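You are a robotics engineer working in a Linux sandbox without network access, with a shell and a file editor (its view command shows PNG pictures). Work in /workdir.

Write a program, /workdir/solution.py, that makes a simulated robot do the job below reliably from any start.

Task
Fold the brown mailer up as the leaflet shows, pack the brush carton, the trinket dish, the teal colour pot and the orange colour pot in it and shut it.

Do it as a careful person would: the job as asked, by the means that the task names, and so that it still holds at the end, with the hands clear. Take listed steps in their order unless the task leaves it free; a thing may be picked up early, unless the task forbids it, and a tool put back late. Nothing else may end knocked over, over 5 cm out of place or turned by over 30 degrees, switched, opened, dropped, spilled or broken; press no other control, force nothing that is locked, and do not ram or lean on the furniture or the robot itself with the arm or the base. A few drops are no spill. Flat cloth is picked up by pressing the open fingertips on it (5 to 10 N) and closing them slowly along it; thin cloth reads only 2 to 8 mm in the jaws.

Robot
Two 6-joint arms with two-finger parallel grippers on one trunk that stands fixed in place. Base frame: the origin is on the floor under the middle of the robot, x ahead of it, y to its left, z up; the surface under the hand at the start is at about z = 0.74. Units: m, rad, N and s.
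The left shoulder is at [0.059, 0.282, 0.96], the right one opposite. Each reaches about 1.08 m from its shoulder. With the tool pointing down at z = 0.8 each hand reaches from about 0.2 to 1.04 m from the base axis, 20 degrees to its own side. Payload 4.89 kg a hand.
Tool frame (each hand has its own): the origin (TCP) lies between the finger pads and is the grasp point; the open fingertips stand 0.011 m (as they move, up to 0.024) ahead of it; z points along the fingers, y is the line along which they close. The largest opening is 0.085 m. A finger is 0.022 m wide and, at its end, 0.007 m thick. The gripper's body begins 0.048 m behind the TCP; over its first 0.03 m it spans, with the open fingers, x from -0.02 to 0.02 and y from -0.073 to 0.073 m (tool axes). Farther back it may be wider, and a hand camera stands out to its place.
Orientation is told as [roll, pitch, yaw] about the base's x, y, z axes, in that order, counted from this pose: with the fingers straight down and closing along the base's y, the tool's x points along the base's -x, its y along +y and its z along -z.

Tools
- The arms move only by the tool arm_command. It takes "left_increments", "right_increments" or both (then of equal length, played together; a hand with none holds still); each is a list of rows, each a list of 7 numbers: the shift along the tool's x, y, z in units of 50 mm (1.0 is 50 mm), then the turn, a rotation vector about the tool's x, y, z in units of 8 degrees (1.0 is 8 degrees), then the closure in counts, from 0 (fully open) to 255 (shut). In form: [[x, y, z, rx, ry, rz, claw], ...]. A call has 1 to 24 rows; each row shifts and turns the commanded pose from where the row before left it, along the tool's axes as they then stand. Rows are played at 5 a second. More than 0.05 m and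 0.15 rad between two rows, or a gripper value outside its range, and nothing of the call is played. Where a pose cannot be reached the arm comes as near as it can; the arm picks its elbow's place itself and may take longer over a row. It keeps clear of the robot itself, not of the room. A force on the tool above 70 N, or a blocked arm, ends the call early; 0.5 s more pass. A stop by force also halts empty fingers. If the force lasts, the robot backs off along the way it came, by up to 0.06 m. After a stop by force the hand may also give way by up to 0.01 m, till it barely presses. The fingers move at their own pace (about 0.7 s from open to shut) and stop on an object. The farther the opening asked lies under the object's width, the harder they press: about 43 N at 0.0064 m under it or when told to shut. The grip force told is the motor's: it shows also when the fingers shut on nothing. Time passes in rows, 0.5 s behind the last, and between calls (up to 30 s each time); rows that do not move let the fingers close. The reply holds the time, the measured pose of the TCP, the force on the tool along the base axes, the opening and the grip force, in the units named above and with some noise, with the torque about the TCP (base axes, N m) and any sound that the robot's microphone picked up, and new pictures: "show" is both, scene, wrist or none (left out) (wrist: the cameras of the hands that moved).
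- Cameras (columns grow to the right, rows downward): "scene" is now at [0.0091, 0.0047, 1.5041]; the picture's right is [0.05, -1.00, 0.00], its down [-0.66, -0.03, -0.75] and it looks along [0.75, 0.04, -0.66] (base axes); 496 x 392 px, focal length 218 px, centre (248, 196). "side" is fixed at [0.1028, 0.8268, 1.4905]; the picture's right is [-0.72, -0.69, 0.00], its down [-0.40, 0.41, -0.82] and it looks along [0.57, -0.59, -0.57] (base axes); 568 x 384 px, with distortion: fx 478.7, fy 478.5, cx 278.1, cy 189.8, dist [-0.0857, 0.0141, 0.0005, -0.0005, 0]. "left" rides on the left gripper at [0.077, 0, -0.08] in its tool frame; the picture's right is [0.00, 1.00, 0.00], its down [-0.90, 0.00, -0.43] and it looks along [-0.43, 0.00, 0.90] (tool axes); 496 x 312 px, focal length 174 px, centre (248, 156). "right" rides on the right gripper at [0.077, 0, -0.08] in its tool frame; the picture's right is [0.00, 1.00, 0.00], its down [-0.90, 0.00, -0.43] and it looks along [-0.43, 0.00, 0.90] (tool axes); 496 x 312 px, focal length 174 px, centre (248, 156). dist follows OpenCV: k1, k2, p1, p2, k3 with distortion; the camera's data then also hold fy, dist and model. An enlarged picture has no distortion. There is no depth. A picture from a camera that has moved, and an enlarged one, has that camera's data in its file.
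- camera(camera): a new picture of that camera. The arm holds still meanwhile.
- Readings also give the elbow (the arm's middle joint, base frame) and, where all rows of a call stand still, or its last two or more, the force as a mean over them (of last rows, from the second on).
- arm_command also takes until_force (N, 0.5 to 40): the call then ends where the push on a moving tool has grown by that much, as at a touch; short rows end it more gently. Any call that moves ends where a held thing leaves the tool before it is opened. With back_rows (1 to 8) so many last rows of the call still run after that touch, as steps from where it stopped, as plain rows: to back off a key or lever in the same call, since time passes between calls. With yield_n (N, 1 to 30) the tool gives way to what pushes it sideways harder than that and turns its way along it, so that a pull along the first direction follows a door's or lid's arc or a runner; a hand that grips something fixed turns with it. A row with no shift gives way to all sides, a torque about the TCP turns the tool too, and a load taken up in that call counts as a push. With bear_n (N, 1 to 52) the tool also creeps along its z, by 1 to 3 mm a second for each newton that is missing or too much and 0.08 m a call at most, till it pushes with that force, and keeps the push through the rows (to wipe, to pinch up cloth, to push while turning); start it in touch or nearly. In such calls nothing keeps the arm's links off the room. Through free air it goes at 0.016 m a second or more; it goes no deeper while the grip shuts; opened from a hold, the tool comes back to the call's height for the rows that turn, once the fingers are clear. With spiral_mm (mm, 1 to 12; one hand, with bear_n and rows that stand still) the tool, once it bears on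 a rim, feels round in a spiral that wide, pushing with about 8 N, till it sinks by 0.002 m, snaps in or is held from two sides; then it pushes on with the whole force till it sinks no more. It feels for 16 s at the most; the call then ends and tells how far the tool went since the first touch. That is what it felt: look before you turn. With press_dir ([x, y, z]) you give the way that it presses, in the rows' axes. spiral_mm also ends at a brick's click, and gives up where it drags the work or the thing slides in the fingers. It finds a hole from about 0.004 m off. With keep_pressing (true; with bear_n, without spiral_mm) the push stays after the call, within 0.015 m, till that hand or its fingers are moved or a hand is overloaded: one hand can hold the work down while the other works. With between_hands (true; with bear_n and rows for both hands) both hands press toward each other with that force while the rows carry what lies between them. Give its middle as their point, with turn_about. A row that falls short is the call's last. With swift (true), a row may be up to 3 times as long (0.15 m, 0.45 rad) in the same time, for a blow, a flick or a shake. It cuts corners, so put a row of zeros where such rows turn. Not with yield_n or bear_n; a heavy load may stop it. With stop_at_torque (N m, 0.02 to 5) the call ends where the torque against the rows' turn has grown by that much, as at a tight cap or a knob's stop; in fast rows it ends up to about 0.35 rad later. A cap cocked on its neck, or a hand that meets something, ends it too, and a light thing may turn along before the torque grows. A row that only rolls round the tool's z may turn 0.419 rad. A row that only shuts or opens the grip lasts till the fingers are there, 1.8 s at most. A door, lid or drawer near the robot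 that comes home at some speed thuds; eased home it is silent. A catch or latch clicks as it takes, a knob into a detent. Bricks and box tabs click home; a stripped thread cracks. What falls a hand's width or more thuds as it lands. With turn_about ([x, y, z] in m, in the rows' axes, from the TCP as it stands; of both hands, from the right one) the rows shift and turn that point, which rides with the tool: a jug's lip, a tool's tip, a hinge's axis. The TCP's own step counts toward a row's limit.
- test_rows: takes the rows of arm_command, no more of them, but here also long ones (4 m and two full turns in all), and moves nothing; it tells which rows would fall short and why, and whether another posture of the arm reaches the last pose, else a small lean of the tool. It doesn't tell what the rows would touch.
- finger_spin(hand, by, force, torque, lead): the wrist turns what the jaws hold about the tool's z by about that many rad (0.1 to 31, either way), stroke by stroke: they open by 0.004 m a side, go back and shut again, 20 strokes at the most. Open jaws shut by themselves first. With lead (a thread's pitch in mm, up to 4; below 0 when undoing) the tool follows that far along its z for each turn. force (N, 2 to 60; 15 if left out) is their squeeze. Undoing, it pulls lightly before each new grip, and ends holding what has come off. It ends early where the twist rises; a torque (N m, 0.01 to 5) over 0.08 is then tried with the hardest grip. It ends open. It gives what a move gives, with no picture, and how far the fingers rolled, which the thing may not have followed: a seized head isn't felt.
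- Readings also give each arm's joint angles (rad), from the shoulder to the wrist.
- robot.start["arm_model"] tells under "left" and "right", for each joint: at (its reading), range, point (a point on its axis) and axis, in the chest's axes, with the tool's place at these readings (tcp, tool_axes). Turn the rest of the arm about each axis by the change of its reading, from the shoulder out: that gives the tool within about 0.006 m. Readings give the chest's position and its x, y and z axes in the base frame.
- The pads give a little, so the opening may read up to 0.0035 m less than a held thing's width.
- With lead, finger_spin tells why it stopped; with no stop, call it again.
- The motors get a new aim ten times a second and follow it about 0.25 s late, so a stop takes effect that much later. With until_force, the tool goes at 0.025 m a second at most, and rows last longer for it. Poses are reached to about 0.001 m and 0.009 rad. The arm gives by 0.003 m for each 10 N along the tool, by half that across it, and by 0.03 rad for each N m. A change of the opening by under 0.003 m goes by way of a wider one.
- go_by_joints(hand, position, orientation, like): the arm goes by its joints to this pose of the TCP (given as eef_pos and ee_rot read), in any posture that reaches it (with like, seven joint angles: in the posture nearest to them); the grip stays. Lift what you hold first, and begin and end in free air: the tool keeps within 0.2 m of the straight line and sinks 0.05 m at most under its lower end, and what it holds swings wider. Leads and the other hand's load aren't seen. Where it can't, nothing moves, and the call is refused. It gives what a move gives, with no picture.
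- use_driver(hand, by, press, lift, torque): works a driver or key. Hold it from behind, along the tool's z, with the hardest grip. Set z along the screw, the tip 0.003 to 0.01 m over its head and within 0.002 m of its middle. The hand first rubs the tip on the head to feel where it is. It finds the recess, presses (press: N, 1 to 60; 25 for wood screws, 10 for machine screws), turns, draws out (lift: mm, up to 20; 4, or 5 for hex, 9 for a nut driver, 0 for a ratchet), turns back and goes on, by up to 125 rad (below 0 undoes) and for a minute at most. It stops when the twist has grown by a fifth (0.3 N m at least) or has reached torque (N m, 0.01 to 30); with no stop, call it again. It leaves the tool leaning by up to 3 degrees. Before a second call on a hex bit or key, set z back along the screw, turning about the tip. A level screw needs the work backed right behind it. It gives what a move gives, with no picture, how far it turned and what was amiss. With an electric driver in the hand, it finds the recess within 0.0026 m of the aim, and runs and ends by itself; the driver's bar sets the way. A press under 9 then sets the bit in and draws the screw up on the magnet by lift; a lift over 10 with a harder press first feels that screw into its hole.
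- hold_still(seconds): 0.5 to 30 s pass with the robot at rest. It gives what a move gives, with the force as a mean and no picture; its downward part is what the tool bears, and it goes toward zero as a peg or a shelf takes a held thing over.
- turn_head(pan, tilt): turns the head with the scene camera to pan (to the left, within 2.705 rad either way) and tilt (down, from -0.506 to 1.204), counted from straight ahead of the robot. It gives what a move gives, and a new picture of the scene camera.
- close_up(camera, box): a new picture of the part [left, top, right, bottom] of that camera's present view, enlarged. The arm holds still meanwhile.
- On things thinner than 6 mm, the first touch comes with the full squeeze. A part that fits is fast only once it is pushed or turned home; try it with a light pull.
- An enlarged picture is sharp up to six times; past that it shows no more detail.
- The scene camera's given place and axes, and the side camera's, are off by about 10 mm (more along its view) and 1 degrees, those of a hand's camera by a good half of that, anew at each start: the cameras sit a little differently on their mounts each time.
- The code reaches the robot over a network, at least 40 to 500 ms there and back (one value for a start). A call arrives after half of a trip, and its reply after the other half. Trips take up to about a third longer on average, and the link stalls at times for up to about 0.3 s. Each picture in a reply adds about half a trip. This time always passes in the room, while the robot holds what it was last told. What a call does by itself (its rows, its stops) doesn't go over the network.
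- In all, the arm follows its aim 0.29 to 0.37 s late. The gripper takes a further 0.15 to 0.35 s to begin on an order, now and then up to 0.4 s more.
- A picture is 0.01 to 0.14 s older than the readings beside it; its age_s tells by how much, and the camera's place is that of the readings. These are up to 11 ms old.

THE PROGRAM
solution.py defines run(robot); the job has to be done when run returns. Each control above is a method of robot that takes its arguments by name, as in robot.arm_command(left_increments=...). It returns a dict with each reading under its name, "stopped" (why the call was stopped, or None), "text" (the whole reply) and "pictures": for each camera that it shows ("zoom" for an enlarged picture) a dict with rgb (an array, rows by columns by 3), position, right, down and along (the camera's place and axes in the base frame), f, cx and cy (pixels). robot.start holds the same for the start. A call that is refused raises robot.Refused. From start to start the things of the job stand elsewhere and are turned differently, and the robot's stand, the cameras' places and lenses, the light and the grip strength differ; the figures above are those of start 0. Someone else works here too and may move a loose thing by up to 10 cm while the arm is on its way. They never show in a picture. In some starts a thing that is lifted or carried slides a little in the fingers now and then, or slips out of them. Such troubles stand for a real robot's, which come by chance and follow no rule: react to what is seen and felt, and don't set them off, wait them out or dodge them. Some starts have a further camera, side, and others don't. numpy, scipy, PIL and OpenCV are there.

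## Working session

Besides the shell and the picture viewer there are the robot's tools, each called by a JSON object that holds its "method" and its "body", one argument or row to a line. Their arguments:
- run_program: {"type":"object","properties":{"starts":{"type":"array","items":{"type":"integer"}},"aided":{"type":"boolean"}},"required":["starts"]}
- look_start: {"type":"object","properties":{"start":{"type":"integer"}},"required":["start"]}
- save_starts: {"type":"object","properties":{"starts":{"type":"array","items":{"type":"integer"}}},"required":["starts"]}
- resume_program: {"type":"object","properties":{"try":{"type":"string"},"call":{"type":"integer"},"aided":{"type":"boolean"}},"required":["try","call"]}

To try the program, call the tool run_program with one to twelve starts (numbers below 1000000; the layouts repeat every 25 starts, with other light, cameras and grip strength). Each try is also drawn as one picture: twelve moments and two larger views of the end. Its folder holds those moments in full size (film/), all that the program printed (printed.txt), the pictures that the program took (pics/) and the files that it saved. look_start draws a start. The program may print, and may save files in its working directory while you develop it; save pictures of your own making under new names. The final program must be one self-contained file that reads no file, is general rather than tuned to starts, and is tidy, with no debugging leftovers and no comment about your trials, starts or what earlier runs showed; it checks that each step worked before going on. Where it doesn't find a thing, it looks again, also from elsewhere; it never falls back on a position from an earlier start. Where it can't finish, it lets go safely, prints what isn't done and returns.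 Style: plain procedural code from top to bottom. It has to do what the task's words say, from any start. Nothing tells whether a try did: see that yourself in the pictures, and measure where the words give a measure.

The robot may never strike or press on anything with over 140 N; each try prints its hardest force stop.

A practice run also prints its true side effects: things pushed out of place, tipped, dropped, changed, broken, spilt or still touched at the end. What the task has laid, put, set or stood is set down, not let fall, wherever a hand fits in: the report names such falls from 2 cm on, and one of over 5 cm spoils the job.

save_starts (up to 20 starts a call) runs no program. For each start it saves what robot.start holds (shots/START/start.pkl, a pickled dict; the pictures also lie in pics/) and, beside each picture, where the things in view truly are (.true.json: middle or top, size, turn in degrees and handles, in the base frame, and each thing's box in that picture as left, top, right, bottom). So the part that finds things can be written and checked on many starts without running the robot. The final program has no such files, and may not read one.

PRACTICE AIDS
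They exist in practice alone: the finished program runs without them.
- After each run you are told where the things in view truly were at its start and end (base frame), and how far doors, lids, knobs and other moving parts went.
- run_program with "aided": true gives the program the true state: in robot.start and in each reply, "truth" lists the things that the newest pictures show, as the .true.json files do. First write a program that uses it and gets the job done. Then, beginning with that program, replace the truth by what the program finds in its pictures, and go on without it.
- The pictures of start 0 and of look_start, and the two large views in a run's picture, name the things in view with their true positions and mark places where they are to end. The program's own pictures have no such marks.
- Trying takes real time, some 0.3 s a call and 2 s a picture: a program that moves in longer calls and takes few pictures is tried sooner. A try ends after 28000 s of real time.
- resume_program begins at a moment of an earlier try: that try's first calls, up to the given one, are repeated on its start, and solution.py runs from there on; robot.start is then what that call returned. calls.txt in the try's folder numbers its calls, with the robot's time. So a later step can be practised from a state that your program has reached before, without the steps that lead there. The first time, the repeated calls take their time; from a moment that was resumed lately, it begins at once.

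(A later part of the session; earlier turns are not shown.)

```bash
cd /workdir; wc -l dev/p*.py; cat dev/p1.py
```

```text
  283 dev/p1.py
  408 dev/p2.py
  306 dev/p3.py
  301 dev/p4.py
  295 dev/p5.py
 1593 total
"""Folds a flat mailer into a box, packs four things in it and shuts it.

Lengths are in mm and angles in degrees. A pose is (TCP position, tool axes, jaw opening).
The mailer's own frame has its origin in the middle of the base panel, v pointing to the lid
and u to the side. In a hand's poses u counts toward that hand's own side, and so do azimuths:
0 is outward, 90 toward the lid, -90 toward the front wall, 180 inward.
"""
import re

import cv2
import numpy as np
from scipy import ndimage
from scipy.spatial import cKDTree
from scipy.spatial.transform import Rotation

HANDS = ("left", "right")
SIDE = {"left": 1, "right": -1}
OTHER = {"left": "right", "right": "left"}
X, Y, Z = np.eye(3)
FINGERS_DOWN = np.diag([-1.0, 1.0, -1.0])
TABLE_Z = 740.0
OPEN = 85.0

state = {}


class Trouble(Exception):
    """A step did not work."""


def expect(condition, complaint):
    if not condition:
        raise Trouble(complaint)


# ---------------------------------------------------------------- geometry

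def turn(axis, angle):
    return Rotation.from_rotvec(np.asarray(axis, float) * np.radians(angle)).as_matrix()


def unit(angle):
    return np.array([np.cos(np.radians(angle)), np.sin(np.radians(angle))])


def level(angle):
    return np.append(unit(angle), 0.0)


def bearing(vector):
    return np.degrees(np.arctan2(vector[1], vector[0]))


def distance(one, other):
    """How far two places lie apart on the table."""
    return np.linalg.norm(one[:2] - other[:2])


def wrap(angle, period=360):
    return (angle + period / 2) % period - period / 2


def tip_length(opening):
    """How far the fingertips stand ahead of the TCP."""
    return np.interp(opening, [0, 21, 42, 64, 85], [23.9, 23.5, 21.5, 17.5, 10.8])


def hand_axes(camera, lean=0, toward=0):
    """Fingers down, the hand's camera on the bearing 'camera', the wrist leaning to the bearing 'toward'."""
    return turn(level(toward + 90), lean) @ turn(Z, camera + 180) @ FINGERS_DOWN


def lean_and_yaw(axes):
    """A hand's orientation as the rotation vector of its lean, with its yaw in the third place."""
    lean = np.cross(Z, -axes[:, 2])
    lean *= np.arctan2(np.linalg.norm(lean), -axes[2, 2]) / (np.linalg.norm(lean) + 1e-12)
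    upright = Rotation.from_rotvec(-lean).as_matrix() @ axes
    return np.degrees(lean) + Z * bearing(-upright[:, 0])


def axes_from(angles):
    return Rotation.from_rotvec(np.radians(angles * (1, 1, 0))).as_matrix() @ turn(Z, angles[2]) @ FINGERS_DOWN


def tip_pose(point, axes, opening=0.0, offset=(0, 0, 0)):
    """The pose that has the middle of the fingertips, plus an offset in tool axes, at a point."""
    return point - axes @ (np.asarray(offset, float) + Z * tip_length(opening)), axes, opening


def raised(pose, height):
    return pose[0] + Z * height, pose[1], pose[2]


def backed(pose, length):
    return pose[0] - pose[1][:, 2] * length, pose[1], pose[2]


def opened(pose, opening):
    return pose[0], pose[1], opening


def swung(centre, radius, angle):
    return np.add(centre, radius * unit(angle))


def box_point(u, v, z=0.0):
    x, y, heading = state["box"]
    return np.array([x, y, TABLE_Z + z]) + v * level(heading) + u * level(heading + 90)


def in_box_frame(place):
    """(u, v) of a place on the table."""
    offset, heading = place[:2] - state["box"][:2], state["box"][2]
    return np.array([offset @ unit(heading + 90), offset @ unit(heading)])


def box_bearing(hand, azimuth):
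    return state["box"][2] + SIDE[hand] * (90 - azimuth)


def at(hand, u, v, z, camera=0, lean=0, toward=0, opening=0.0, offset=(0, 0, 0)):
    """A fingertip pose in the mailer's frame, mirrored for the right hand."""
    axes = hand_axes(box_bearing(hand, camera), lean, box_bearing(hand, toward))
    return tip_pose(box_point(SIDE[hand] * u, v, z), axes, opening, offset)


def spare_reach(hand, pose):
    """How much farther the arm could stretch at a pose."""
    wrist = pose[0] - 242 * pose[1][:, 2] - state["shoulders"][hand]
    elbow_axis = level(bearing(wrist) + 90 + SIDE[hand] * np.degrees(np.arcsin(136 / np.hypot(*wrist[:2]))))
    link = np.cross(elbow_axis, pose[1][:, 2])
    return 814 - np.linalg.norm(np.cross(elbow_axis, wrist + 100 * link / np.linalg.norm(link)))


def within_reach(hand, point, camera):
    """The most upright axes with which a hand's fingertips reach a point; it leans toward its shoulder."""
    options = [hand_axes(camera, lean, bearing(state["shoulders"][hand] - point)) for lean in range(46)]
    return next((axes for axes in options if spare_reach(hand, tip_pose(point, axes)) > 12), options[-1])


def tip_extent(axes, direction):
    """How far the shut fingertips stand out from their middle in a direction."""
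    return 11 * abs(direction @ axes[:, 0]) + 7 * abs(direction @ axes[:, 1])


def ready(hand):
    """Beside the box and clear of its flaps, with the camera seeing it from the side."""
    return at(hand, 230, -25, 150, -90, 10, 0)


def viewpoint(target, length, camera, lean, toward):
    """The pose from which a hand's camera sees a point clear of the fingers."""
    axes = hand_axes(camera, lean, toward)
    sight = axes @ turn(Y, -14) @ Z
    return target - sight * length - axes @ np.array([77.0, 0, -80]), axes, 0.0


def aside(hand):
    return tip_pose(np.array([500.0, SIDE[hand] * 430.0, TABLE_Z + 230]), FINGERS_DOWN)


# ---------------------------------------------------------------- motion

def note(reply):
    state["reply"] = reply
    state["clicks"] += sum(line.count("click") for line in reply["text"].split("\n") if line.startswith("heard"))
    return reply


def wait(seconds=0.5):
    note(state["robot"].hold_still(seconds=seconds))


def measured(hand):
    reply = state["reply"]
    axes = Rotation.from_euler("xyz", reply[hand + "_ee_rot"]).as_matrix() @ FINGERS_DOWN
    return np.array(reply[hand + "_eef_pos"]) * 1000, axes, reply[hand + "_width"] * 1000


def jaws(hand):
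    return measured(hand)[2]


def force(hand):
    reply = state["reply"]
    return np.array(reply.get(hand + "_mean force", reply[hand + "_wrist_force"]))


def check_aim(hand):
    """After a stop the arm's aim is known only from its readings: each one in free air improves the estimate."""
    state["readings since stop"][hand] += 1
    share = 1 / state["readings since stop"][hand]
    (position, axes, opening), now = aim(hand), measured(hand)
    twist = Rotation.from_matrix(axes.T @ now[1]).as_rotvec()
    state["aim"][hand] = position + share * (now[0] - position), axes @ Rotation.from_rotvec(share * twist).as_matrix(), opening


def trim_aim(hand):
    """Takes a free hand's place from its readings, so that the moves close by are exact."""
    wait()
    state["aim"][hand] = (measured(hand)[0], *aim(hand)[1:])


def rows_along(start, poses):
    rows = []
    for before, after in zip([start] + poses, poses):
        shift = before[1].T @ (after[0] - before[0]) / 50
        twist = Rotation.from_matrix(before[1].T @ after[1]).as_rotvec() / np.radians(8)
        rows.append([float(n) for n in (*shift, *twist, np.clip(255 * (1 - after[2] / OPEN), 0, 255))])
    return rows


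def in_steps(ways, step, twist):
    """Cuts the hands' lists of poses into equally many steps, each short enough for a row.

    A hand turns the way that does not take its camera round the far side, where its last joint ends.
    """
    now = dict(state["aim"])
    steps = {hand: [] for hand in ways}
    for k in range(max(map(len, ways.values()))):
        goal = {hand: way[min(k, len(way) - 1)] for hand, way in ways.items()}
        shift = {hand: goal[hand][0] - now[hand][0] for hand in ways}
        swing = {hand: lean_and_yaw(goal[hand][1]) - lean_and_yaw(now[hand][1]) for hand in ways}
        count = max(max(np.linalg.norm(shift[hand]) / step, (np.hypot(*swing[hand][:2]) + abs(swing[hand][2])) / twist) for hand in ways)
        count = max(1, int(np.ceil(count - 1e-6)))
        for hand in ways:
            steps[hand] += [(now[hand][0] + shift[hand] * part, axes_from(lean_and_yaw(now[hand][1]) + swing[hand] * part), goal[hand][2])
                            for part in np.arange(1, count + 1) / count]
        now = goal
    return steps


def reset_aim(hand):
    state["aim"][hand] = opened(measured(hand), aim(hand)[2])
    state["readings since stop"][hand] = 0


def move_both(ways, step=40, twist=8.4):
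    """Takes the hands through their lists of poses, past any that they nearly reach. After a stop each takes up its aim again."""
    steps = in_steps(ways, step, twist)
    stops = 0
    while any(steps.values()):
        rows = {hand + "_increments": rows_along(aim(hand), poses[:24]) for hand, poses in steps.items()}
        reply = note(state["robot"].arm_command(**rows))
        short = [hand for hand in steps if f"{hand} hand out of reach" in reply["text"]]
        shortfalls = re.findall(r"row (\d+):.*?short by ([\d.]+) m and ([\d.]+) rad", reply["text"])
        last_rows = re.findall(r"row (\d+)", reply["stopped"] or "") + [row for row, _, _ in shortfalls]
        played = min(map(int, last_rows), default=24)
        for hand, poses in steps.items():
            state["aim"][hand], steps[hand] = poses[:played][-1], poses[played:]
        remaining = {hand: [aim(hand)] + steps.get(hand, []) for hand in HANDS}
        for hand in HANDS if reply["stopped"] else short:
            reset_aim(hand)
        expect(sum(float(far) < 0.02 and float(angle) < 0.1 for _, far, angle in shortfalls) >= len(short), "a pose is out of reach")
        if reply["stopped"]:
            stops += 1
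            expect("held thing left" in reply["stopped"], reply["stopped"])
            expect(stops < 5 and not state["carried"], "what the hand held has slipped out")
            steps = in_steps(remaining, step + 1, 8.5)
        elif short:
            steps = in_steps(steps, step + 1, 8.5)


def move(hand, *poses, step=40, twist=8.4):
    move_both({hand: list(poses)}, step, twist)


def aim(hand):
    return state["aim"][hand]


def set_jaws(hand, opening):
    move(hand, opened(aim(hand), opening))


def rest(*hands):
    move_both({hand: [ready(hand)] for hand in hands})
    for hand in hands:
        check_aim(hand)


def step_aside():
    move_both({hand: [aside(hand)] for hand in HANDS})
```

```bash
cd /workdir; cat dev/p2.py
```

```text
# ---------------------------------------------------------------- pictures

def as_view(picture, camera):
    """A picture with its camera's data, its colours scaled so that the bare table top is white."""
    view = {"camera": camera, "rgb": picture["rgb"].astype(np.float32) + 1, "position": np.array(picture["position"]) * 1000,
            "axes": np.stack([picture["right"], picture["down"], picture["along"]], axis=1),
            "f": picture["f"], "centre": np.array([picture["cx"], picture["cy"]])}
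    view["rgb"] /= table_colour(view)
    return view


def table_colour(view):
    pixels = project(view, plane((660, -400), (1060, 400), 8, 0))
    bare = colours_at({"rgb": view["rgb"] * (1 - cover(view, panel_outlines(state["box"], state["folds"])))[..., None]}, pixels)
    bare = bare[bare[..., 2] > 0.5 * np.percentile(view["rgb"][..., 2], 99)]
    if len(bare) < 20:
        bare = view["rgb"].reshape(-1, 3)
    return np.median(bare[bare[:, 2] >= np.percentile(bare[:, 2], 60)], axis=0)


def look(camera):
    """A new picture. A hand's camera is placed by the arm's readings, which are finer than the picture's own data."""
    view = as_view(state["robot"].camera(camera=camera)["pictures"][camera], camera)
    if camera in HANDS:
        position, axes, _ = measured(camera)
        offset, tilt = state["seats"].setdefault(camera, (axes.T @ (view["position"] - position), axes.T @ view["axes"]))
        view.update(position=position + axes @ offset, axes=axes @ tilt)
    return view


def look_closely(low, high):
    """An enlarged picture from the head of the space between two corners."""
    corners = np.array([[x, y, z] for x in (low[0], high[0]) for y in (low[1], high[1]) for z in (low[2], high[2])])
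    whole = state["head view"]
    pixels = np.clip(project(whole, corners), 0, whole["rgb"].shape[1::-1])
    box = [int(n) for n in (*pixels.min(axis=0), *pixels.max(axis=0))]
    return as_view(state["robot"].close_up(camera="scene", box=box)["pictures"]["zoom"], "scene")


def camera_pose(view):
    """Where the camera is, with the error of its mount taken out."""
    mount = state["mounts"][view["camera"]]
    return view["position"] + view["axes"] @ mount[:3], view["axes"] @ Rotation.from_rotvec(np.radians(mount[3:])).as_matrix()


def project(view, points):
    position, axes = camera_pose(view)
    local = (points - position) @ axes
    return view["centre"] + view["f"] * local[..., :2] / np.maximum(local[..., 2:], 1)


def cast(view, points, height):
    """Where points appear, seen from a camera, on the level plane at a height."""
    position = camera_pose(view)[0]
    return (position + (points - position) * (TABLE_Z + height - position[2]) / (points[..., 2:] - position[2]))[..., :2]


def colours_at(view, pixels):
    """Black outside the picture."""
    return cv2.remap(view["rgb"], (pixels - 0.5).astype(np.float32), None, cv2.INTER_LINEAR)


def plane(low, high, pitch, height):
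    xs, ys = np.arange(low[0], high[0], pitch), np.arange(low[1], high[1], pitch)
    return np.stack(np.meshgrid(xs, ys, [TABLE_Z + height], indexing="ij"), axis=-1)[:, :, 0]


def from_above(views, points):
    """The colours at a grid of points, each from the picture that has it nearest to its middle."""
    image, best = np.zeros(points.shape, np.float32), np.zeros(points.shape[:2])
    for view in views:
        pixels = project(view, points)
        margin = np.minimum(pixels, view["rgb"].shape[1::-1] - pixels).min(axis=-1) - 1
        better = margin > best
        image[better], best[better] = colours_at(view, pixels)[better], margin[better]
    return image


def tones(rgb):
    """Brightness, warmth (red over blue) and greenness (green over the other two)."""
    red, green, blue = np.moveaxis(np.log(rgb + 0.02), -1, 0)
    return rgb.mean(axis=-1), red - blue, green - (red + blue) / 2


def is_card(rgb):
    bright, warm, green = tones(rgb)
    return (bright > 0.15) & (warm > 0.25) & (warm < 1.8) & (abs(green - np.interp(warm, [0.5, 1.8], [0.06, 0.49])) < 0.12)


def is_table(rgb):
    bright, warm, green = tones(rgb)
    return (bright > 0.35) & (abs(warm) < 0.2) & (abs(green) < 0.07)


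# ---------------------------------------------------------------- the mailer's shape

def rectangle(u0, u1, v0, v1):
    return [(u0, v0), (u1, v0), (u1, v1), (u0, v1)]


def arc(centre, radius, first, last):
    return [tuple(centre + radius * unit(angle)) for angle in np.linspace(first, last, 6)]


def cut_pattern():
    """Each panel of the flat blank: the panel it hangs on, a point and the axis of that crease, its outline."""
    panels = {
        "base": (None, (0, 0), X, rectangle(-90.8, 90.8, -56, 56)),
        "front wall": ("base", (0, -56), -X, rectangle(-88.3, 88.3, -109.8, -56)),
        "back wall": ("base", (0, 56), X, rectangle(-88.3, 88.3, 56, 110.4)),
        "lid": ("back wall", (0, 110.4), X, rectangle(-82.2, 82.2, 110.4, 219.8)),
        "tuck flap": ("lid", (0, 219.8), X, [(-78, 219.8), (78, 219.8)] + arc((60, 249), 18, 0, 90) + arc((-60, 249), 18, 90, 180))}
    ear = np.array([(88.3, 57.3), (136, 57.3), (140.8, 62), (140.8, 92.5), (116, 106.3), (88.3, 108.3)])
    wing = [(82.2, 112), (91, 114), (98.5, 118), (106.5, 125), (118.4, 140), (128.5, 158), (128.5, 198.5), (82.2, 214.5)]
    inner = [(149.4, 53.8), (201.8, 50.2), (201.8, 40), (203.5, 40), (203.5, 20), (201.8, 20)]
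    for hand in HANDS:
        for name, parent, crease, outline in (
                ("front ear", "front wall", 88.3, ear * (1, -1)),
                ("back ear", "back wall", 88.3, ear),
                ("wing", "lid", 82.2, wing),
                ("outer wall", "base", 90.8, rectangle(90.8, 144.9, -56.8, 56.8)),
                ("wall top", hand + " outer wall", 144.9, rectangle(144.9, 149.4, -55, 55)),
                ("inner wall", hand + " wall top", 149.4, inner + [(u, -v) for u, v in inner[::-1]])):
            panels[f"{hand} {name}"] = parent, (SIDE[hand] * crease, 0), -SIDE[hand] * Y, np.array(outline) * (SIDE[hand], 1)
    return panels


def edge_marks(outline):
    """Points along an outline, each with the direction of its edge and the way out of the panel."""
    marks = []
    for start, end in zip(outline, np.roll(outline, -1, axis=0)):
        length = np.linalg.norm(end - start)
        along = (end - start) / length
        out = np.array([along[1], -along[0]])
        out *= np.sign(out @ (start - outline.mean(axis=0)))
        count = int(length / 5)
        marks += [(start + along * length * (k + 1) / (count + 1), along, out) for k in range(count)]
    return np.array(marks).reshape(-1, 3, 2)


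PANELS = cut_pattern()
MARKS = {name: edge_marks(np.array(panel[3], float)) for name, panel in PANELS.items()}


def panel_frames(box, folds):
    """For each panel the origin and the two axes that carry the flat pattern's (u, v) to the card's middle layer."""
    frames = {None: (np.zeros(3), np.eye(3))}
    for name, (parent, point, axis, _) in PANELS.items():
        origin, axes = frames[parent]
        hinge, fold = np.append(point, 0), turn(axis, folds.get(name, 0))
        frames[name] = origin + axes @ (hinge - fold @ hinge), axes @ fold
    place = np.stack([level(box[2] + 90), level(box[2]), Z])
    middle = np.array([box[0], box[1], TABLE_Z + 1])
    return {name: (middle + frames[name][0] @ place, frames[name][1].T[:2] @ place) for name in PANELS}


def panel_outlines(box, folds):
    return [origin + np.array(PANELS[name][3]) @ axes for name, (origin, axes) in panel_frames(box, folds).items()]


def mark_places(box, folds):
    frames = panel_frames(box, folds)
    marks = np.concatenate([MARKS[name] @ axes + np.outer([1, 0, 0], origin) for name, (origin, axes) in frames.items()])
    return marks[:, 0], marks[:, 1], marks[:, 2]


def cover(view, outlines):
    """The pixels of a picture that some panels fill."""
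    covered = np.zeros(view["rgb"].shape[:2], np.uint8)
    for outline in outlines:
        cv2.fillPoly(covered, [np.int32(np.clip(project(view, outline) - 0.5, -1e4, 1e4) * 16)], 1, shift=4)
    return covered


def match_edges(view, reach):
    """Finds, up to 'reach' mm from where the model has them, the edges of the card against the table.

    Gives the marks that were found, where they lie in the picture, the edges' normals there and how many were not hidden.
    """
    points, along, out = mark_places(state["box"], state["folds"])
    sight = points - camera_pose(view)[0]
    across = np.cross(along, sight)
    across /= np.linalg.norm(across, axis=1, keepdims=True)
    across *= np.sign((across * out).sum(axis=1, keepdims=True))
    half_thickness = abs((across * np.cross(along, out)).sum(axis=1))
    pixels = project(view, points)
    normals = (project(view, points + along) - pixels)[:, ::-1] * (1, -1)
    normals /= np.linalg.norm(normals, axis=1, keepdims=True) + 1e-9
    scale = ((project(view, points + across) - pixels) * normals).sum(axis=1)
    normals *= np.sign(scale)[:, None]
    scale = abs(scale)

    size = np.array(view["rgb"].shape[1::-1])
    covered = cover(view, panel_outlines(state["box"], state["folds"]))
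    sought = ((pixels > 6) & (pixels < size - 6)).all(axis=1) & (cast(view, points, 0)[:, 0] > state["edge"])
    for offset in (2.5, 4.5, 7):
        probes = np.clip(pixels + offset * normals, 0, size - 1).astype(int)
        sought &= covered[probes[:, 1], probes[:, 0]] == 0
    marks = np.flatnonzero(sought)
    if len(marks) == 0:
        return marks, pixels[marks], normals[marks], 0

    pixels, normals, scale, half_thickness = pixels[marks], normals[marks], scale[marks], half_thickness[marks]
    span = np.ceil(min(reach * scale.max(), 60)) + 5
    offsets = np.arange(-span, span + 0.1, 0.5)
    lines = (pixels + (half_thickness * scale)[:, None] * normals)[:, None] + offsets[:, None] * normals[:, None]
    rgb = sum(colours_at(view, lines + aside * normals[:, None, ::-1] * (1, -1)) for aside in (-1, 0, 1)) / 3
    paleness = rgb[..., 2] - 0.35 * (rgb[..., 0] + rgb[..., 1])
    rise = ndimage.gaussian_filter1d(paleness, 2, axis=1, order=1)
    likely = np.roll(is_card(rgb), 7, axis=1) & np.roll(is_table(rgb), -7, axis=1) & (rise > 0.008)
    likely &= (rise >= np.roll(rise, 1, axis=1)) & (rise >= np.roll(rise, -1, axis=1))
    likely &= abs(offsets) <= np.minimum(reach * scale + 1, span - 4)[:, None]
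    peak = np.where(likely, rise / (1 + (offsets / span) ** 2 * 4), 0).argmax(axis=1)
    found = np.flatnonzero(likely.any(axis=1))
    before, top, after = (rise[found, peak[found] + k] for k in (-1, 0, 1))
    shift = offsets[peak[found]] + 0.25 * (before - after) / (before - 2 * top + after - 1e-9)
    beside = rgb[:, len(offsets) // 2 + np.array([-7, 7])]
    in_sight = (is_card(beside) | is_table(beside)).all(axis=1) | likely.any(axis=1)
    return marks[found], pixels[found] + shift[:, None] * normals[found], normals[found], in_sight.sum()


def fit_mailer(views, loose=(), reaches=(12, 6, 3, 2), calibrate=()):
    """Fits the mailer's place, the angles of its loose panels and the named cameras' mounts to the pictures.

    Gives the share of the expected edge that was found where the fitted model has it.
    """
    def adopt(numbers):
        state["box"] = numbers[:3]
        state["folds"].update(zip(loose, numbers[3:]))
        state["mounts"].update(zip(calibrate, numbers[3 + len(loose):].reshape(-1, 6)))

    def edge_errors():
        points = mark_places(state["box"], state["folds"])[0]
        return np.concatenate([((project(view, points[marks]) - pixels) * normals).sum(axis=1)
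                               for view, (marks, pixels, normals, _) in zip(views, matches)])

    def misfit(numbers):
        adopt(numbers)
        return np.concatenate([edge_errors() * weights, (numbers - expected) / spread])

    known = [*state["box"], *(state["folds"].get(name, 0) for name in loose)]
    numbers = np.concatenate([known, *(state["mounts"][camera] for camera in calibrate)])
    expected = np.concatenate([known, np.zeros(6 * len(calibrate))])
    spread = np.array([20, 20, 8] + [10] * len(loose) + [5, 5, 7, 0.6, 0.6, 0.6] * len(calibrate))
    for reach in reaches:
        matches = [match_edges(view, reach) for view in views]
        for _ in range(3):
            weights = 1 / np.sqrt(1 + (edge_errors() / (reach / 4)) ** 2)
            errors = misfit(numbers)
            slopes = np.stack([misfit(numbers + nudge) - errors for nudge in np.diag(spread) * 1e-3], axis=1) * 1e3
            numbers = numbers - spread * np.linalg.lstsq(slopes, errors, rcond=None)[0]
            adopt(numbers)
    return (abs(edge_errors()) < 1.5).sum() / max(60, sum(match[3] for match in matches))


def swing_panels(views, names):
    """Sets each named panel to the angle at which the model covers most card and least table, the nearest where that is unclear."""
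    top = [np.array([(x, y, TABLE_Z) for x, y in rectangle(state["edge"] + 3, 1060, -450, 450)])]
    evidence = [is_card(view["rgb"]) * cover(view, top).astype(np.float32) - is_table(view["rgb"]) for view in views]
    for name in names:
        angles = np.arange(-30, 150, 6)
        scores = -3.0 * abs(angles - state["folds"][name])
        for k, angle in enumerate(angles):
            outlines = panel_outlines(state["box"], {**state["folds"], name: angle})
            scores[k] += sum((cover(view, outlines) * card).sum() for view, card in zip(views, evidence))
        state["folds"][name] = angles[scores.argmax()]


def spot_mailer(views, headings):
    """Takes the mailer's rough place from the patch of card colour on the table. Gives how well that fits (0 to 1)."""
    points = plane((100, -850), (1550, 850), 5, 1)
    card = np.float32(is_card(from_above(views, points)) - 0.5) * (points[..., 0] > state["edge"])
    best, last = -np.inf, state["box"][:2]
    for heading in headings:
        shape = np.zeros((161, 161), np.float32)
        for outline in panel_outlines((*last, heading), state["folds"]):
            cv2.fillPoly(shape, [np.int32(((cast(views[0], outline, 1) - last)[:, ::-1] / 5 + 80) * 16)], 1, shift=4)
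        _, score, _, (column, row) = cv2.minMaxLoc(cv2.matchTemplate(card, shape, cv2.TM_CCORR) / shape.sum())
        if score > best:
            best, state["box"] = score, np.append(points[row + 80, column + 80, :2], heading)
    return best + 0.5


# ---------------------------------------------------------------- the things on the table

RED, BLUE = 0, 2
ITEMS = {
    "teal pot": {"size": (37, 37, 21), "hues": (168, 205), "saturation": 0.3, "rim": (16.2, 21, RED)},
    "orange pot": {"size": (37, 37, 21), "hues": (12, 33), "saturation": 0.56, "rim": (16.2, 21, BLUE)},
    "brush carton": {"size": (95, 28, 18), "hues": (65, 168), "saturation": 0.16},
    "trinket dish": {"size": (58, 58, 20), "rim": (26.3, 18, RED)}}


def footprint(name, place):
    """Points round an item's outline on the table. A place is (x, y, bearing of the item's length)."""
    length, width, _ = ITEMS[name]["size"]
    if length == width:
        outline = np.array([unit(angle) for angle in range(0, 360, 20)])
    else:
        outline = np.array([(along, across) for along in np.linspace(-1, 1, 9) for across in (-1, 1)])
    return place[:2] + outline * (length / 2, width / 2) @ np.array([unit(place[2]), unit(place[2] + 90)])


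def silhouette(name, place, view, height):
    """The outline that an item has in a picture, cast on the level plane at a height."""
    outline = footprint(name, place)
    corners = np.concatenate([np.c_[outline, np.full(len(outline), TABLE_Z + z)] for z in (0, ITEMS[name]["size"][2])])
    return cv2.convexHull(np.float32(cast(view, corners, height)))


def patch_measures(hull):
    """The middle, the long direction and the two sides of a convex outline."""
    moments = cv2.moments(hull)
    _, sides, angle = cv2.minAreaRect(hull)
    return np.array([moments["m10"] / moments["m00"], moments["m01"] / moments["m00"], angle + 90 * (sides[1] > sides[0])]), np.sort(sides)


def colour_patches(name, views, low, high, tolerance):
    """The places of the patches that have an item's colour and about its size, the best first."""
    item = ITEMS[name]
    height = item["size"][2] / 2
    points = plane(low, high, 1, height)
    hue, saturation, value = cv2.split(cv2.cvtColor(from_above(views, points), cv2.COLOR_RGB2HSV))
    mask = (hue > item["hues"][0]) & (hue < item["hues"][1]) & (saturation > item["saturation"]) & (value > 0.07)
    mask = cv2.morphologyEx(np.uint8(mask), cv2.MORPH_CLOSE, np.ones((5, 5), np.uint8))
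    mask = cv2.morphologyEx(mask, cv2.MORPH_OPEN, np.ones((3, 3), np.uint8))
    found = []
    for contour in cv2.findContours(mask, cv2.RETR_EXTERNAL, cv2.CHAIN_APPROX_SIMPLE)[0]:
        hull = cv2.convexHull(np.float32(contour[..., ::-1] + points[0, 0, :2]))
        if cv2.contourArea(hull) > 200:
            place, sides = patch_measures(hull)
            seen_at, expected = patch_measures(silhouette(name, place, views[0], height))
            place[:2] -= seen_at[:2] - place[:2]
            found.append((abs(sides + 1 - expected).max(), place))
    return [place for misfit, place in sorted(found, key=lambda patch: patch[0]) if misfit < tolerance]


def bright_ring(rim, views, low, high, pitch, contrast):
    """The middle of the clearest thin bright ring with a rim's radius and height, and how much of it shows (0 to 1)."""
    radius, height, channel = rim
    points = plane(np.subtract(low, radius + 5), np.add(high, radius + 5), pitch, height)
    image = cv2.GaussianBlur(np.log(from_above(views, points)[..., channel] + 0.1), None, 0.7 / pitch)
    votes = np.zeros_like(image)
    for angle in range(0, 360, 12):
        inner, ring, outer = (cv2.warpAffine(image, np.c_[np.eye(2), -unit(angle)[::-1] * (radius + step) / pitch], image.shape[::-1])
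                              for step in (-3.5, 0, 3.5))
        votes += np.tanh((2 * ring - inner - outer - abs(inner - outer) / 3) / contrast) / 30
    border = int((radius + 5) / pitch)
    _, score, _, (column, row) = cv2.minMaxLoc(votes[border:-border, border:-border])
    return points[row + border, column + border, :2], score


def spot_item(name, views, low, high):
    """An item's place between two corners, or None. A pot that has slipped may lie with its white rim down."""
    item = ITEMS[name]
    if "rim" not in item:
        return next(iter(colour_patches(name, views, low, high, 12)), None)
    areas = [(low, high)]
    if "hues" in item:
        areas = [(place[:2] - 16, place[:2] + 16) for place in colour_patches(name, views, low, high, 28)]
    middle, score = max((bright_ring(item["rim"], views, *area, 1, 0.12) for area in areas), key=lambda ring: ring[1], default=(0, 0))
    if score > (0.5 if "hues" in item else 0.68):
        return np.append(bright_ring(item["rim"], views, middle - 3, middle + 3, 0.25, 0.6)[0], 0)
    if "hues" in item and name in state["slipped"]:
        return next((place * (1, 1, 0) for place in colour_patches(name, views, low, high, 7)), None)
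    return None


def stray_patches(view, places):
    """The middles of the patches in the open box that are neither card nor one of the items with known places, the largest first."""
    def filled(outline):
        return cv2.fillPoly(np.zeros(points.shape[:2], np.uint8), [np.int32((outline - points[0, 0, :2])[:, ::-1])], 1)

    points = plane(state["box"][:2] - 140, state["box"][:2] + 140, 1, 20)
    rgb = from_above([view], points)
    stray = filled(cast(view, np.array([box_point(u, v, 54) for u, v in rectangle(-82, 82, -54, 54)]), 20))
    stray &= ~is_card(rgb) & ((tones(rgb)[0] > 0.3) | (tones(rgb)[1] < 0.25))
    for name, place in places.items():
        stray &= 1 - cv2.dilate(filled(silhouette(name, place, view, 20)[:, 0]), np.ones((5, 5), np.uint8))
    stray = cv2.morphologyEx(cv2.morphologyEx(stray, cv2.MORPH_CLOSE, np.ones((3, 3), np.uint8)), cv2.MORPH_OPEN, np.ones((11, 11), np.uint8))
    contours = sorted(cv2.findContours(stray, cv2.RETR_EXTERNAL, cv2.CHAIN_APPROX_SIMPLE)[0], key=cv2.contourArea, reverse=True)
    return [patch_measures(cv2.convexHull(np.float32(contour[..., ::-1] + points[0, 0, :2])))[0]
            for contour in contours if cv2.contourArea(contour) > 350]


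def table_edge(views):
    """The x of the table's near edge."""
    points = plane((450, -350), (800, 350), 2, 0)
    bright = np.percentile(from_above(views, points)[..., 2], 75, axis=1)
    return points[np.argmax(bright > 0.8 * bright.max()), 0, 0]


def clutter(views):
    """Points on the table that are taken by other things than the mailer and its items."""
    points = plane((state["edge"] + 10, -600), (1140, 600), 3, 0)
    taken = np.ones(points.shape[:2], bool)
    for view in views:
        rgb = from_above([view], points)
        bright = np.log(rgb.mean(axis=-1) + 0.02)
        taken &= ~is_table(rgb) | (ndimage.maximum_filter(bright, 3) - ndimage.minimum_filter(bright, 3) > 0.17)
    known = np.zeros(taken.shape, np.uint8)
    outlines = [cast(views[0], outline, 0) for outline in panel_outlines(state["box"], state["folds"])]
    for outline in outlines + [silhouette(name, place, views[0], 0)[:, 0] for name, place in state["items"].items()]:
        cv2.fillPoly(known, [np.int32((outline - points[0, 0, :2])[:, ::-1] / 3 + 0.5)], 1)
    taken &= ~ndimage.binary_dilation(known, iterations=4)
    return points[ndimage.binary_opening(taken, np.ones((3, 3)))][:, :2]
```

```bash
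cd /workdir; cat dev/p3.py
```

```text
# ---------------------------------------------------------------- keeping track

def table_views():
    return [look_closely((540, y - 200, TABLE_Z), (1120, y + 200, TABLE_Z)) for y in (330, 0, -330)]


def mailer_views():
    corners = np.concatenate(panel_outlines(state["box"], state["folds"]))
    return [look_closely(corners.min(axis=0) - (25, 25, 0), corners.max(axis=0) + 25)] + [look(hand) for hand in HANDS]


def observe(expected=None):
    """Brings the model of the mailer up to date, measuring the panels whose expected angles are given. Gives how far it has moved."""
    loose, last = list(expected or {}), state["box"]
    folds = {**state["folds"], **(expected or {})}
    fits = []
    for search in (False, True):
        state["box"], state["folds"] = last, dict(folds)
        if search:
            spot_mailer(table_views(), last[2] + np.arange(-60, 61, 4))
        views = mailer_views()
        if loose:
            fit_mailer(views, loose, (12, 6))
            swing_panels(views, loose)
        fits.append((fit_mailer(views, loose), state["box"], state["folds"]))
        if fits[0][0] > 0.6:
            break
    share, *found = max(fits, key=lambda fit: fit[0])
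    state["box"], state["folds"] = found if share > 0.4 else (last, folds)
    expect(share > 0.4, "the mailer cannot be made out")
    return np.linalg.norm((*(state["box"] - last)[:2], 2 * wrap(state["box"][2] - last[2])))


def search_table():
    """Pictures of the table: from the head and then, for as long as more are asked for, from the hands."""
    step_aside()
    yield table_views()
    for hand, y in (("left", 0), ("left", 330), ("right", -330), ("right", 0)):
        move(hand, viewpoint(np.array([830, y, TABLE_Z]), 420, 180, 25, 180))
        wait()
        view = look(hand)
        move(hand, aside(hand))
        yield [view]


def calibrate():
    """Finds the blank and, from its outline as seen from many sides, how the three cameras sit on their mounts."""
    step_aside()
    state["mounts"] = {camera: np.zeros(6) for camera in state["mounts"]}
    views = table_views()
    state["edge"] = table_edge(views)
    expect(spot_mailer(views, range(-180, 180, 5)) > 0.75
           or any(spot_mailer(others, range(-180, 180, 5)) > 0.75 for others in search_table()), "no flat mailer is in sight")
    fit_mailer(views, reaches=(20, 12, 6))
    for hand in HANDS:
        side = SIDE[hand]
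        for length, camera, lean, toward in ((380, 180, 15, 180), (240, 180 + side * 55, 35, side * 110),
                                               (330, side * 90, 20, side * 130), (300, side * 35, 35, side * 160)):
            move(hand, viewpoint(box_point(0, 60), length, camera, lean, toward))
            wait()
            views.append(look(hand))
        move(hand, aside(hand))
    share = fit_mailer(views, reaches=(30, 20, 12, 6, 3, 2), calibrate=("scene",) + HANDS)
    expect(share > 0.5 and observe() < 5, "the pictures of the blank do not agree")
    state["edge"] = table_edge(views[:3])


def survey(names):
    """Brings the items' places up to date. Gives the names of those that are not in sight."""
    missing = list(names)
    for views in search_table():
        places = {name: spot_item(name, views, (state["edge"], -560), (1090, 560)) for name in missing}
        state["items"].update({name: place for name, place in places.items() if place is not None})
        missing = [name for name, place in places.items() if place is None]
        if not missing:
            break
    return missing


# ---------------------------------------------------------------- picking and placing

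def standing(height):
    """Where the mailer rises above a height."""
    points = mark_places(state["box"], state["folds"])[0]
    return points[points[:, 2] > TABLE_Z + height, :2]


def obstacles(name):
    others = [footprint(other, place) for other, place in state["items"].items() if other != name]
    return cKDTree(np.concatenate([state["clutter"], standing(15), *others]))


def finger_room(name, place, camera, others):
    """How far the open fingers stay from other things when they stand on either side of an item."""
    across = ITEMS[name]["size"][1] / 2 + 14
    corners = [place[:2] + along * unit(camera) + side * across * unit(camera + 90) for along in (-11, 0, 11) for side in (-1, 1)]
    return others.query(corners)[0].min() - 4


def body_room(pose, flaps):
    """How far the gripper's body and its camera stay from the standing flaps."""
    parts = pose[0] + np.array([(0, -35, -60), (0, 35, -60), (0, 0, -130), (70, 0, -90)]) @ pose[1].T
    return np.linalg.norm(flaps[:, None] - parts[:, :2], axis=-1).min(initial=100) - 35


def lane(hand, pose):
    """A pose shifted outward, if need be, to where the hand passes the box and its wings."""
    return pose[0] + Y * SIDE[hand] * max(0, 255 - SIDE[hand] * (pose[0][1] - state["home"][1])), pose[1], pose[2]


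def grip_pose(name, point, axes, up=Z):
    """The pose that holds an item which has the middle of its underside at a point."""
    return tip_pose(point + up * PACKING[name]["grip"], axes, ITEMS[name]["size"][1])


def choose_grip(name, place, for_packing):
    """The best pose to pick an item up in, or None. For packing the hand must lean as it will need to in the box."""
    hand, pitch = PACKING[name]["hand"], PACKING[name]["pitch"]
    point, others, flaps = np.append(place[:2], TABLE_Z), obstacles(name), standing(62)
    length, width, _ = ITEMS[name]["size"]
    options = []
    for camera in np.arange(60, 301, 15) if length == width else (place[2] + np.array([0, 180])) % 360:
        axes = hand_axes(camera, pitch, camera) if for_packing else within_reach(hand, point + Z * 125, camera)
        pose = grip_pose(name, point, axes)
        room = min(finger_room(name, place, camera, others) + (0 if for_packing else 15), body_room(pose, flaps))
        if 35 < camera < 325 and room > 3 and spare_reach(hand, raised(pose, 110)) > 6:
            options.append((min(room, 15 if for_packing else 30) - 60 * abs(axes[2, 1]) - abs(camera - 180) / 30, pose))
    return max(options, key=lambda option: option[0], default=(0, None))[1]


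def look_down(name, over):
    """An item's place as seen from just above it, or from higher up where glare hides it."""
    hand, last = PACKING[name]["hand"], state["items"][name]
    for height in (0, 60):
        move(hand, raised(over, height))
        place = spot_item(name, [look(hand)], last[:2] - 110, last[:2] + 110)
        if place is not None:
            return place
    raise Trouble(f"the {name} is not where it was")


def pick(name, for_packing):
    """Picks an item up; close beside something low, it takes a higher grip. Gives the pose in which it was gripped."""
    hand, width = PACKING[name]["hand"], ITEMS[name]["size"][1]
    for glance in range(6):
        last = state["items"][name]
        grip = choose_grip(name, last, for_packing)
        expect(grip is not None, f"the {name} cannot be gripped where it is")
        high = opened(raised(grip, 110), width + 20)
        if glance == 0:
            move(hand, lane(hand, high), high)
        place = state["items"][name] = look_down(name, raised(high, -60))
        twist = wrap(place[2] - last[2], 180)
        if distance(place, last) > 5 or abs(twist) > 6:
            continue

        tight = finger_room(name, place, bearing(grip[1][:, 0]), obstacles(name)) < 0
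        grip = grip_pose(name, np.append(place[:2], TABLE_Z + 4 * tight), turn(Z, twist) @ grip[1])
        grip = opened(grip, width + (9 if tight else 20))
        move(hand, raised(grip, 22), grip, step=12)
        if force(hand)[2] < 6:
            set_jaws(hand, width - 8)
            if abs(jaws(hand) - width) < 4.5:
                state["carried"] = name, aim(hand)
                return aim(hand)
            set_jaws(hand, grip[2])
        move(hand, raised(grip, 50))
    raise Trouble(f"the fingers keep missing the {name}")


def carry(hand, *poses):
    """Takes what the hand holds low over the table, round the box, to the first pose and on through the others."""
    poses = [opened(pose, aim(hand)[2]) for pose in poses]
    lifted = raised(aim(hand), 35)
    move(hand, lifted, lane(hand, lifted), *poses, step=25)


def put_down(name, pose):
    hand, width = PACKING[name]["hand"], ITEMS[name]["size"][1]
    move(hand, opened(raised(pose, 12), width - 8), step=20)
    move(hand, opened(pose, width - 8), step=4)
    expect(jaws(hand) > width - 6, f"the {name} has slipped out")
    state["carried"] = None
    set_jaws(hand, jaws(hand) + 9)
    move(hand, raised(aim(hand), 25), step=15)


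# ---------------------------------------------------------------- making room

def take_stock():
    """Finds the things on the table and the box's home: at the near edge, its lid away from the robot, clear of the clutter."""
    missing = survey(ITEMS)
    expect(not missing, "not in sight: " + ", ".join(missing))
    observe()
    state["clutter"] = clutter(table_views())
    x = state["edge"] + 62
    beside = state["clutter"][state["clutter"][:, 0] < x + 290, 1]
    y = max(range(-40, 41, 10), key=lambda y: abs(beside - y).min(initial=380) - abs(y) / 2)
    state["home"] = np.array([x, y, 0.0])


def course():
    """The places that the blank passes on its way home: straight to where there is room to turn, then round."""
    x, y, _ = state["home"]
    heading = wrap(state["box"][2])
    turning = [(x + np.interp(abs(angle), [0, 45, 76, 92], [50, 60, 60, 78]), np.interp(abs(angle), [20, 70], [y, 0]), angle)
               for angle in np.linspace(heading, 0, 2 + int(abs(heading) / 3))]
    middles = np.concatenate([np.linspace((*box_point(0, 50)[:2], heading), turning[0], 8), turning[1:]])
    return [np.append(middle[:2] - 50 * unit(middle[2]), middle[2]) for middle in middles]


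def needed_ground():
    """Points that the blank sweeps over on its way home, or that the hands need for folding it there."""
    x, y, _ = state["home"]
    swept = [mark_places(box, state["folds"])[0][:, :2] for box in course()]
    worked = [plane((x - 70, y - side), (x + depth, y + side + 1), 10, 0)[..., :2].reshape(-1, 2) for side, depth in ((250, 31), (200, 171))]
    return cKDTree(np.concatenate(swept + worked))


def free_places(name):
    """The places from which an item can be packed later, the roomy ones first and of those the nearest."""
    here, others, ground = state["items"][name], obstacles(name), needed_ground()
    xs = np.arange(state["edge"] + ITEMS[name]["size"][0] / 2 + 20, 980, 10)
    places = [np.array([x, SIDE[PACKING[name]["hand"]] * y, 0]) for x in xs for y in range(180, 480, 10)]
    for margin in (32, 24):
        for place in sorted(places, key=lambda place: distance(place, here)):
            outline = footprint(name, place)
            if (ground.query(outline)[0].min() > margin and others.query(outline)[0].min() > margin
                    and finger_room(name, place, 180, others) > 8 and choose_grip(name, place + (12, 0, 0), True) is not None):
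                yield place


def park(name):
    """Moves an item to a free place; a long one is laid straight."""
    hand, (length, width, _) = PACKING[name]["hand"], ITEMS[name]["size"]
    grip = pick(name, False)
    spin = turn(Z, -lean_and_yaw(grip[1])[2] if length > width else 0)
    offset = spin @ (grip[0] - np.append(state["items"][name][:2], 0))
    downs = ((np.append(place[:2], 1) + offset, spin @ grip[1], grip[2]) for place in free_places(name))
    down = next((pose for pose in downs if spare_reach(hand, raised(pose, 115)) > 10), None)
    expect(down is not None, f"there is no free place for the {name}")
    carry(hand, lane(hand, raised(down, 35)), raised(down, 35))
    put_down(name, down)
    move(hand, raised(aim(hand), 90))


def clear_away(name):
    """Parks an item. A long one, which can be gripped only one way, is first rid of a close neighbour."""
    outline = cKDTree(footprint(name, state["items"][name]))
    close = [other for other, place in state["items"].items()
             if other != name and outline.query(footprint(other, place))[0].min() < 20 and choose_grip(other, place, False) is not None]
    park(min([name] + close, key=lambda item: ITEMS[item]["size"][0] - ITEMS[item]["size"][1]))


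def make_room():
    """Parks the items that are in the way or cannot be packed from where they lie."""
    for _ in range(8):
        survey(state["items"])
        observe()
        ground = needed_ground()
        awkward = [name for name, place in state["items"].items()
                   if ground.query(footprint(name, place))[0].min() < 16 or choose_grip(name, place, True) is None]
        if not awkward:
            return
        clear_away(awkward[0])
    raise Trouble("the table cannot be cleared")


def in_notch(hand, box, crossed, height):
    """A fingertip in the notch between a back ear and a wing. It is never aimed below the table top beyond its edge."""
    point = box[:2] + 120 * unit(box[2]) + 122 * unit(box[2] + SIDE[hand] * (-90 if crossed else 90))
    point = np.append(point, TABLE_Z + max(height, np.interp(point[0] - state["edge"], [-5, 10], [1, -3])))
    axes = within_reach(hand, point, box[2] + (0 if crossed else 180))
    return tip_pose(point + Z * tip_extent(axes, Z), axes)


def is_home(depth=10, side=20, angle=6):
    error = state["box"] - state["home"]
    return abs(error[0]) < depth and abs(error[1]) < side and abs(wrap(error[2])) < angle


def bring_home():
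    """Steers the flat blank over the table with a fingertip in each of its notches; half way round, the hands change over."""
    def steer(boxes, height, step=40, outward=0):
        move_both({hand: [in_notch(hand, box + Y * SIDE[hand] * outward, crossed, height) for box in boxes] for hand in HANDS}, step)

    hops = (80, 130), (45, 30), (30, 0)
    for _ in range(7):
        if is_home():
            return
        crossed = abs(wrap(state["box"][2])) > 86
        for height, outward in hops:
            steer([state["box"]], height, outward=outward)
        boxes = [state["box"]]
        if observe() < 5:
            boxes = [box for box in course() if abs(box[2]) > 76 or not crossed]
            steer(boxes[:1], 10, step=10)
            steer(boxes[:1], -3, step=3)
            steer(boxes, -3, step=10)
            state["box"] = boxes[-1]
        for height, outward in hops[::-1]:
            steer(boxes[-1:], height, outward=outward)
        observe()
    raise Trouble("the blank does not follow the fingers")
```

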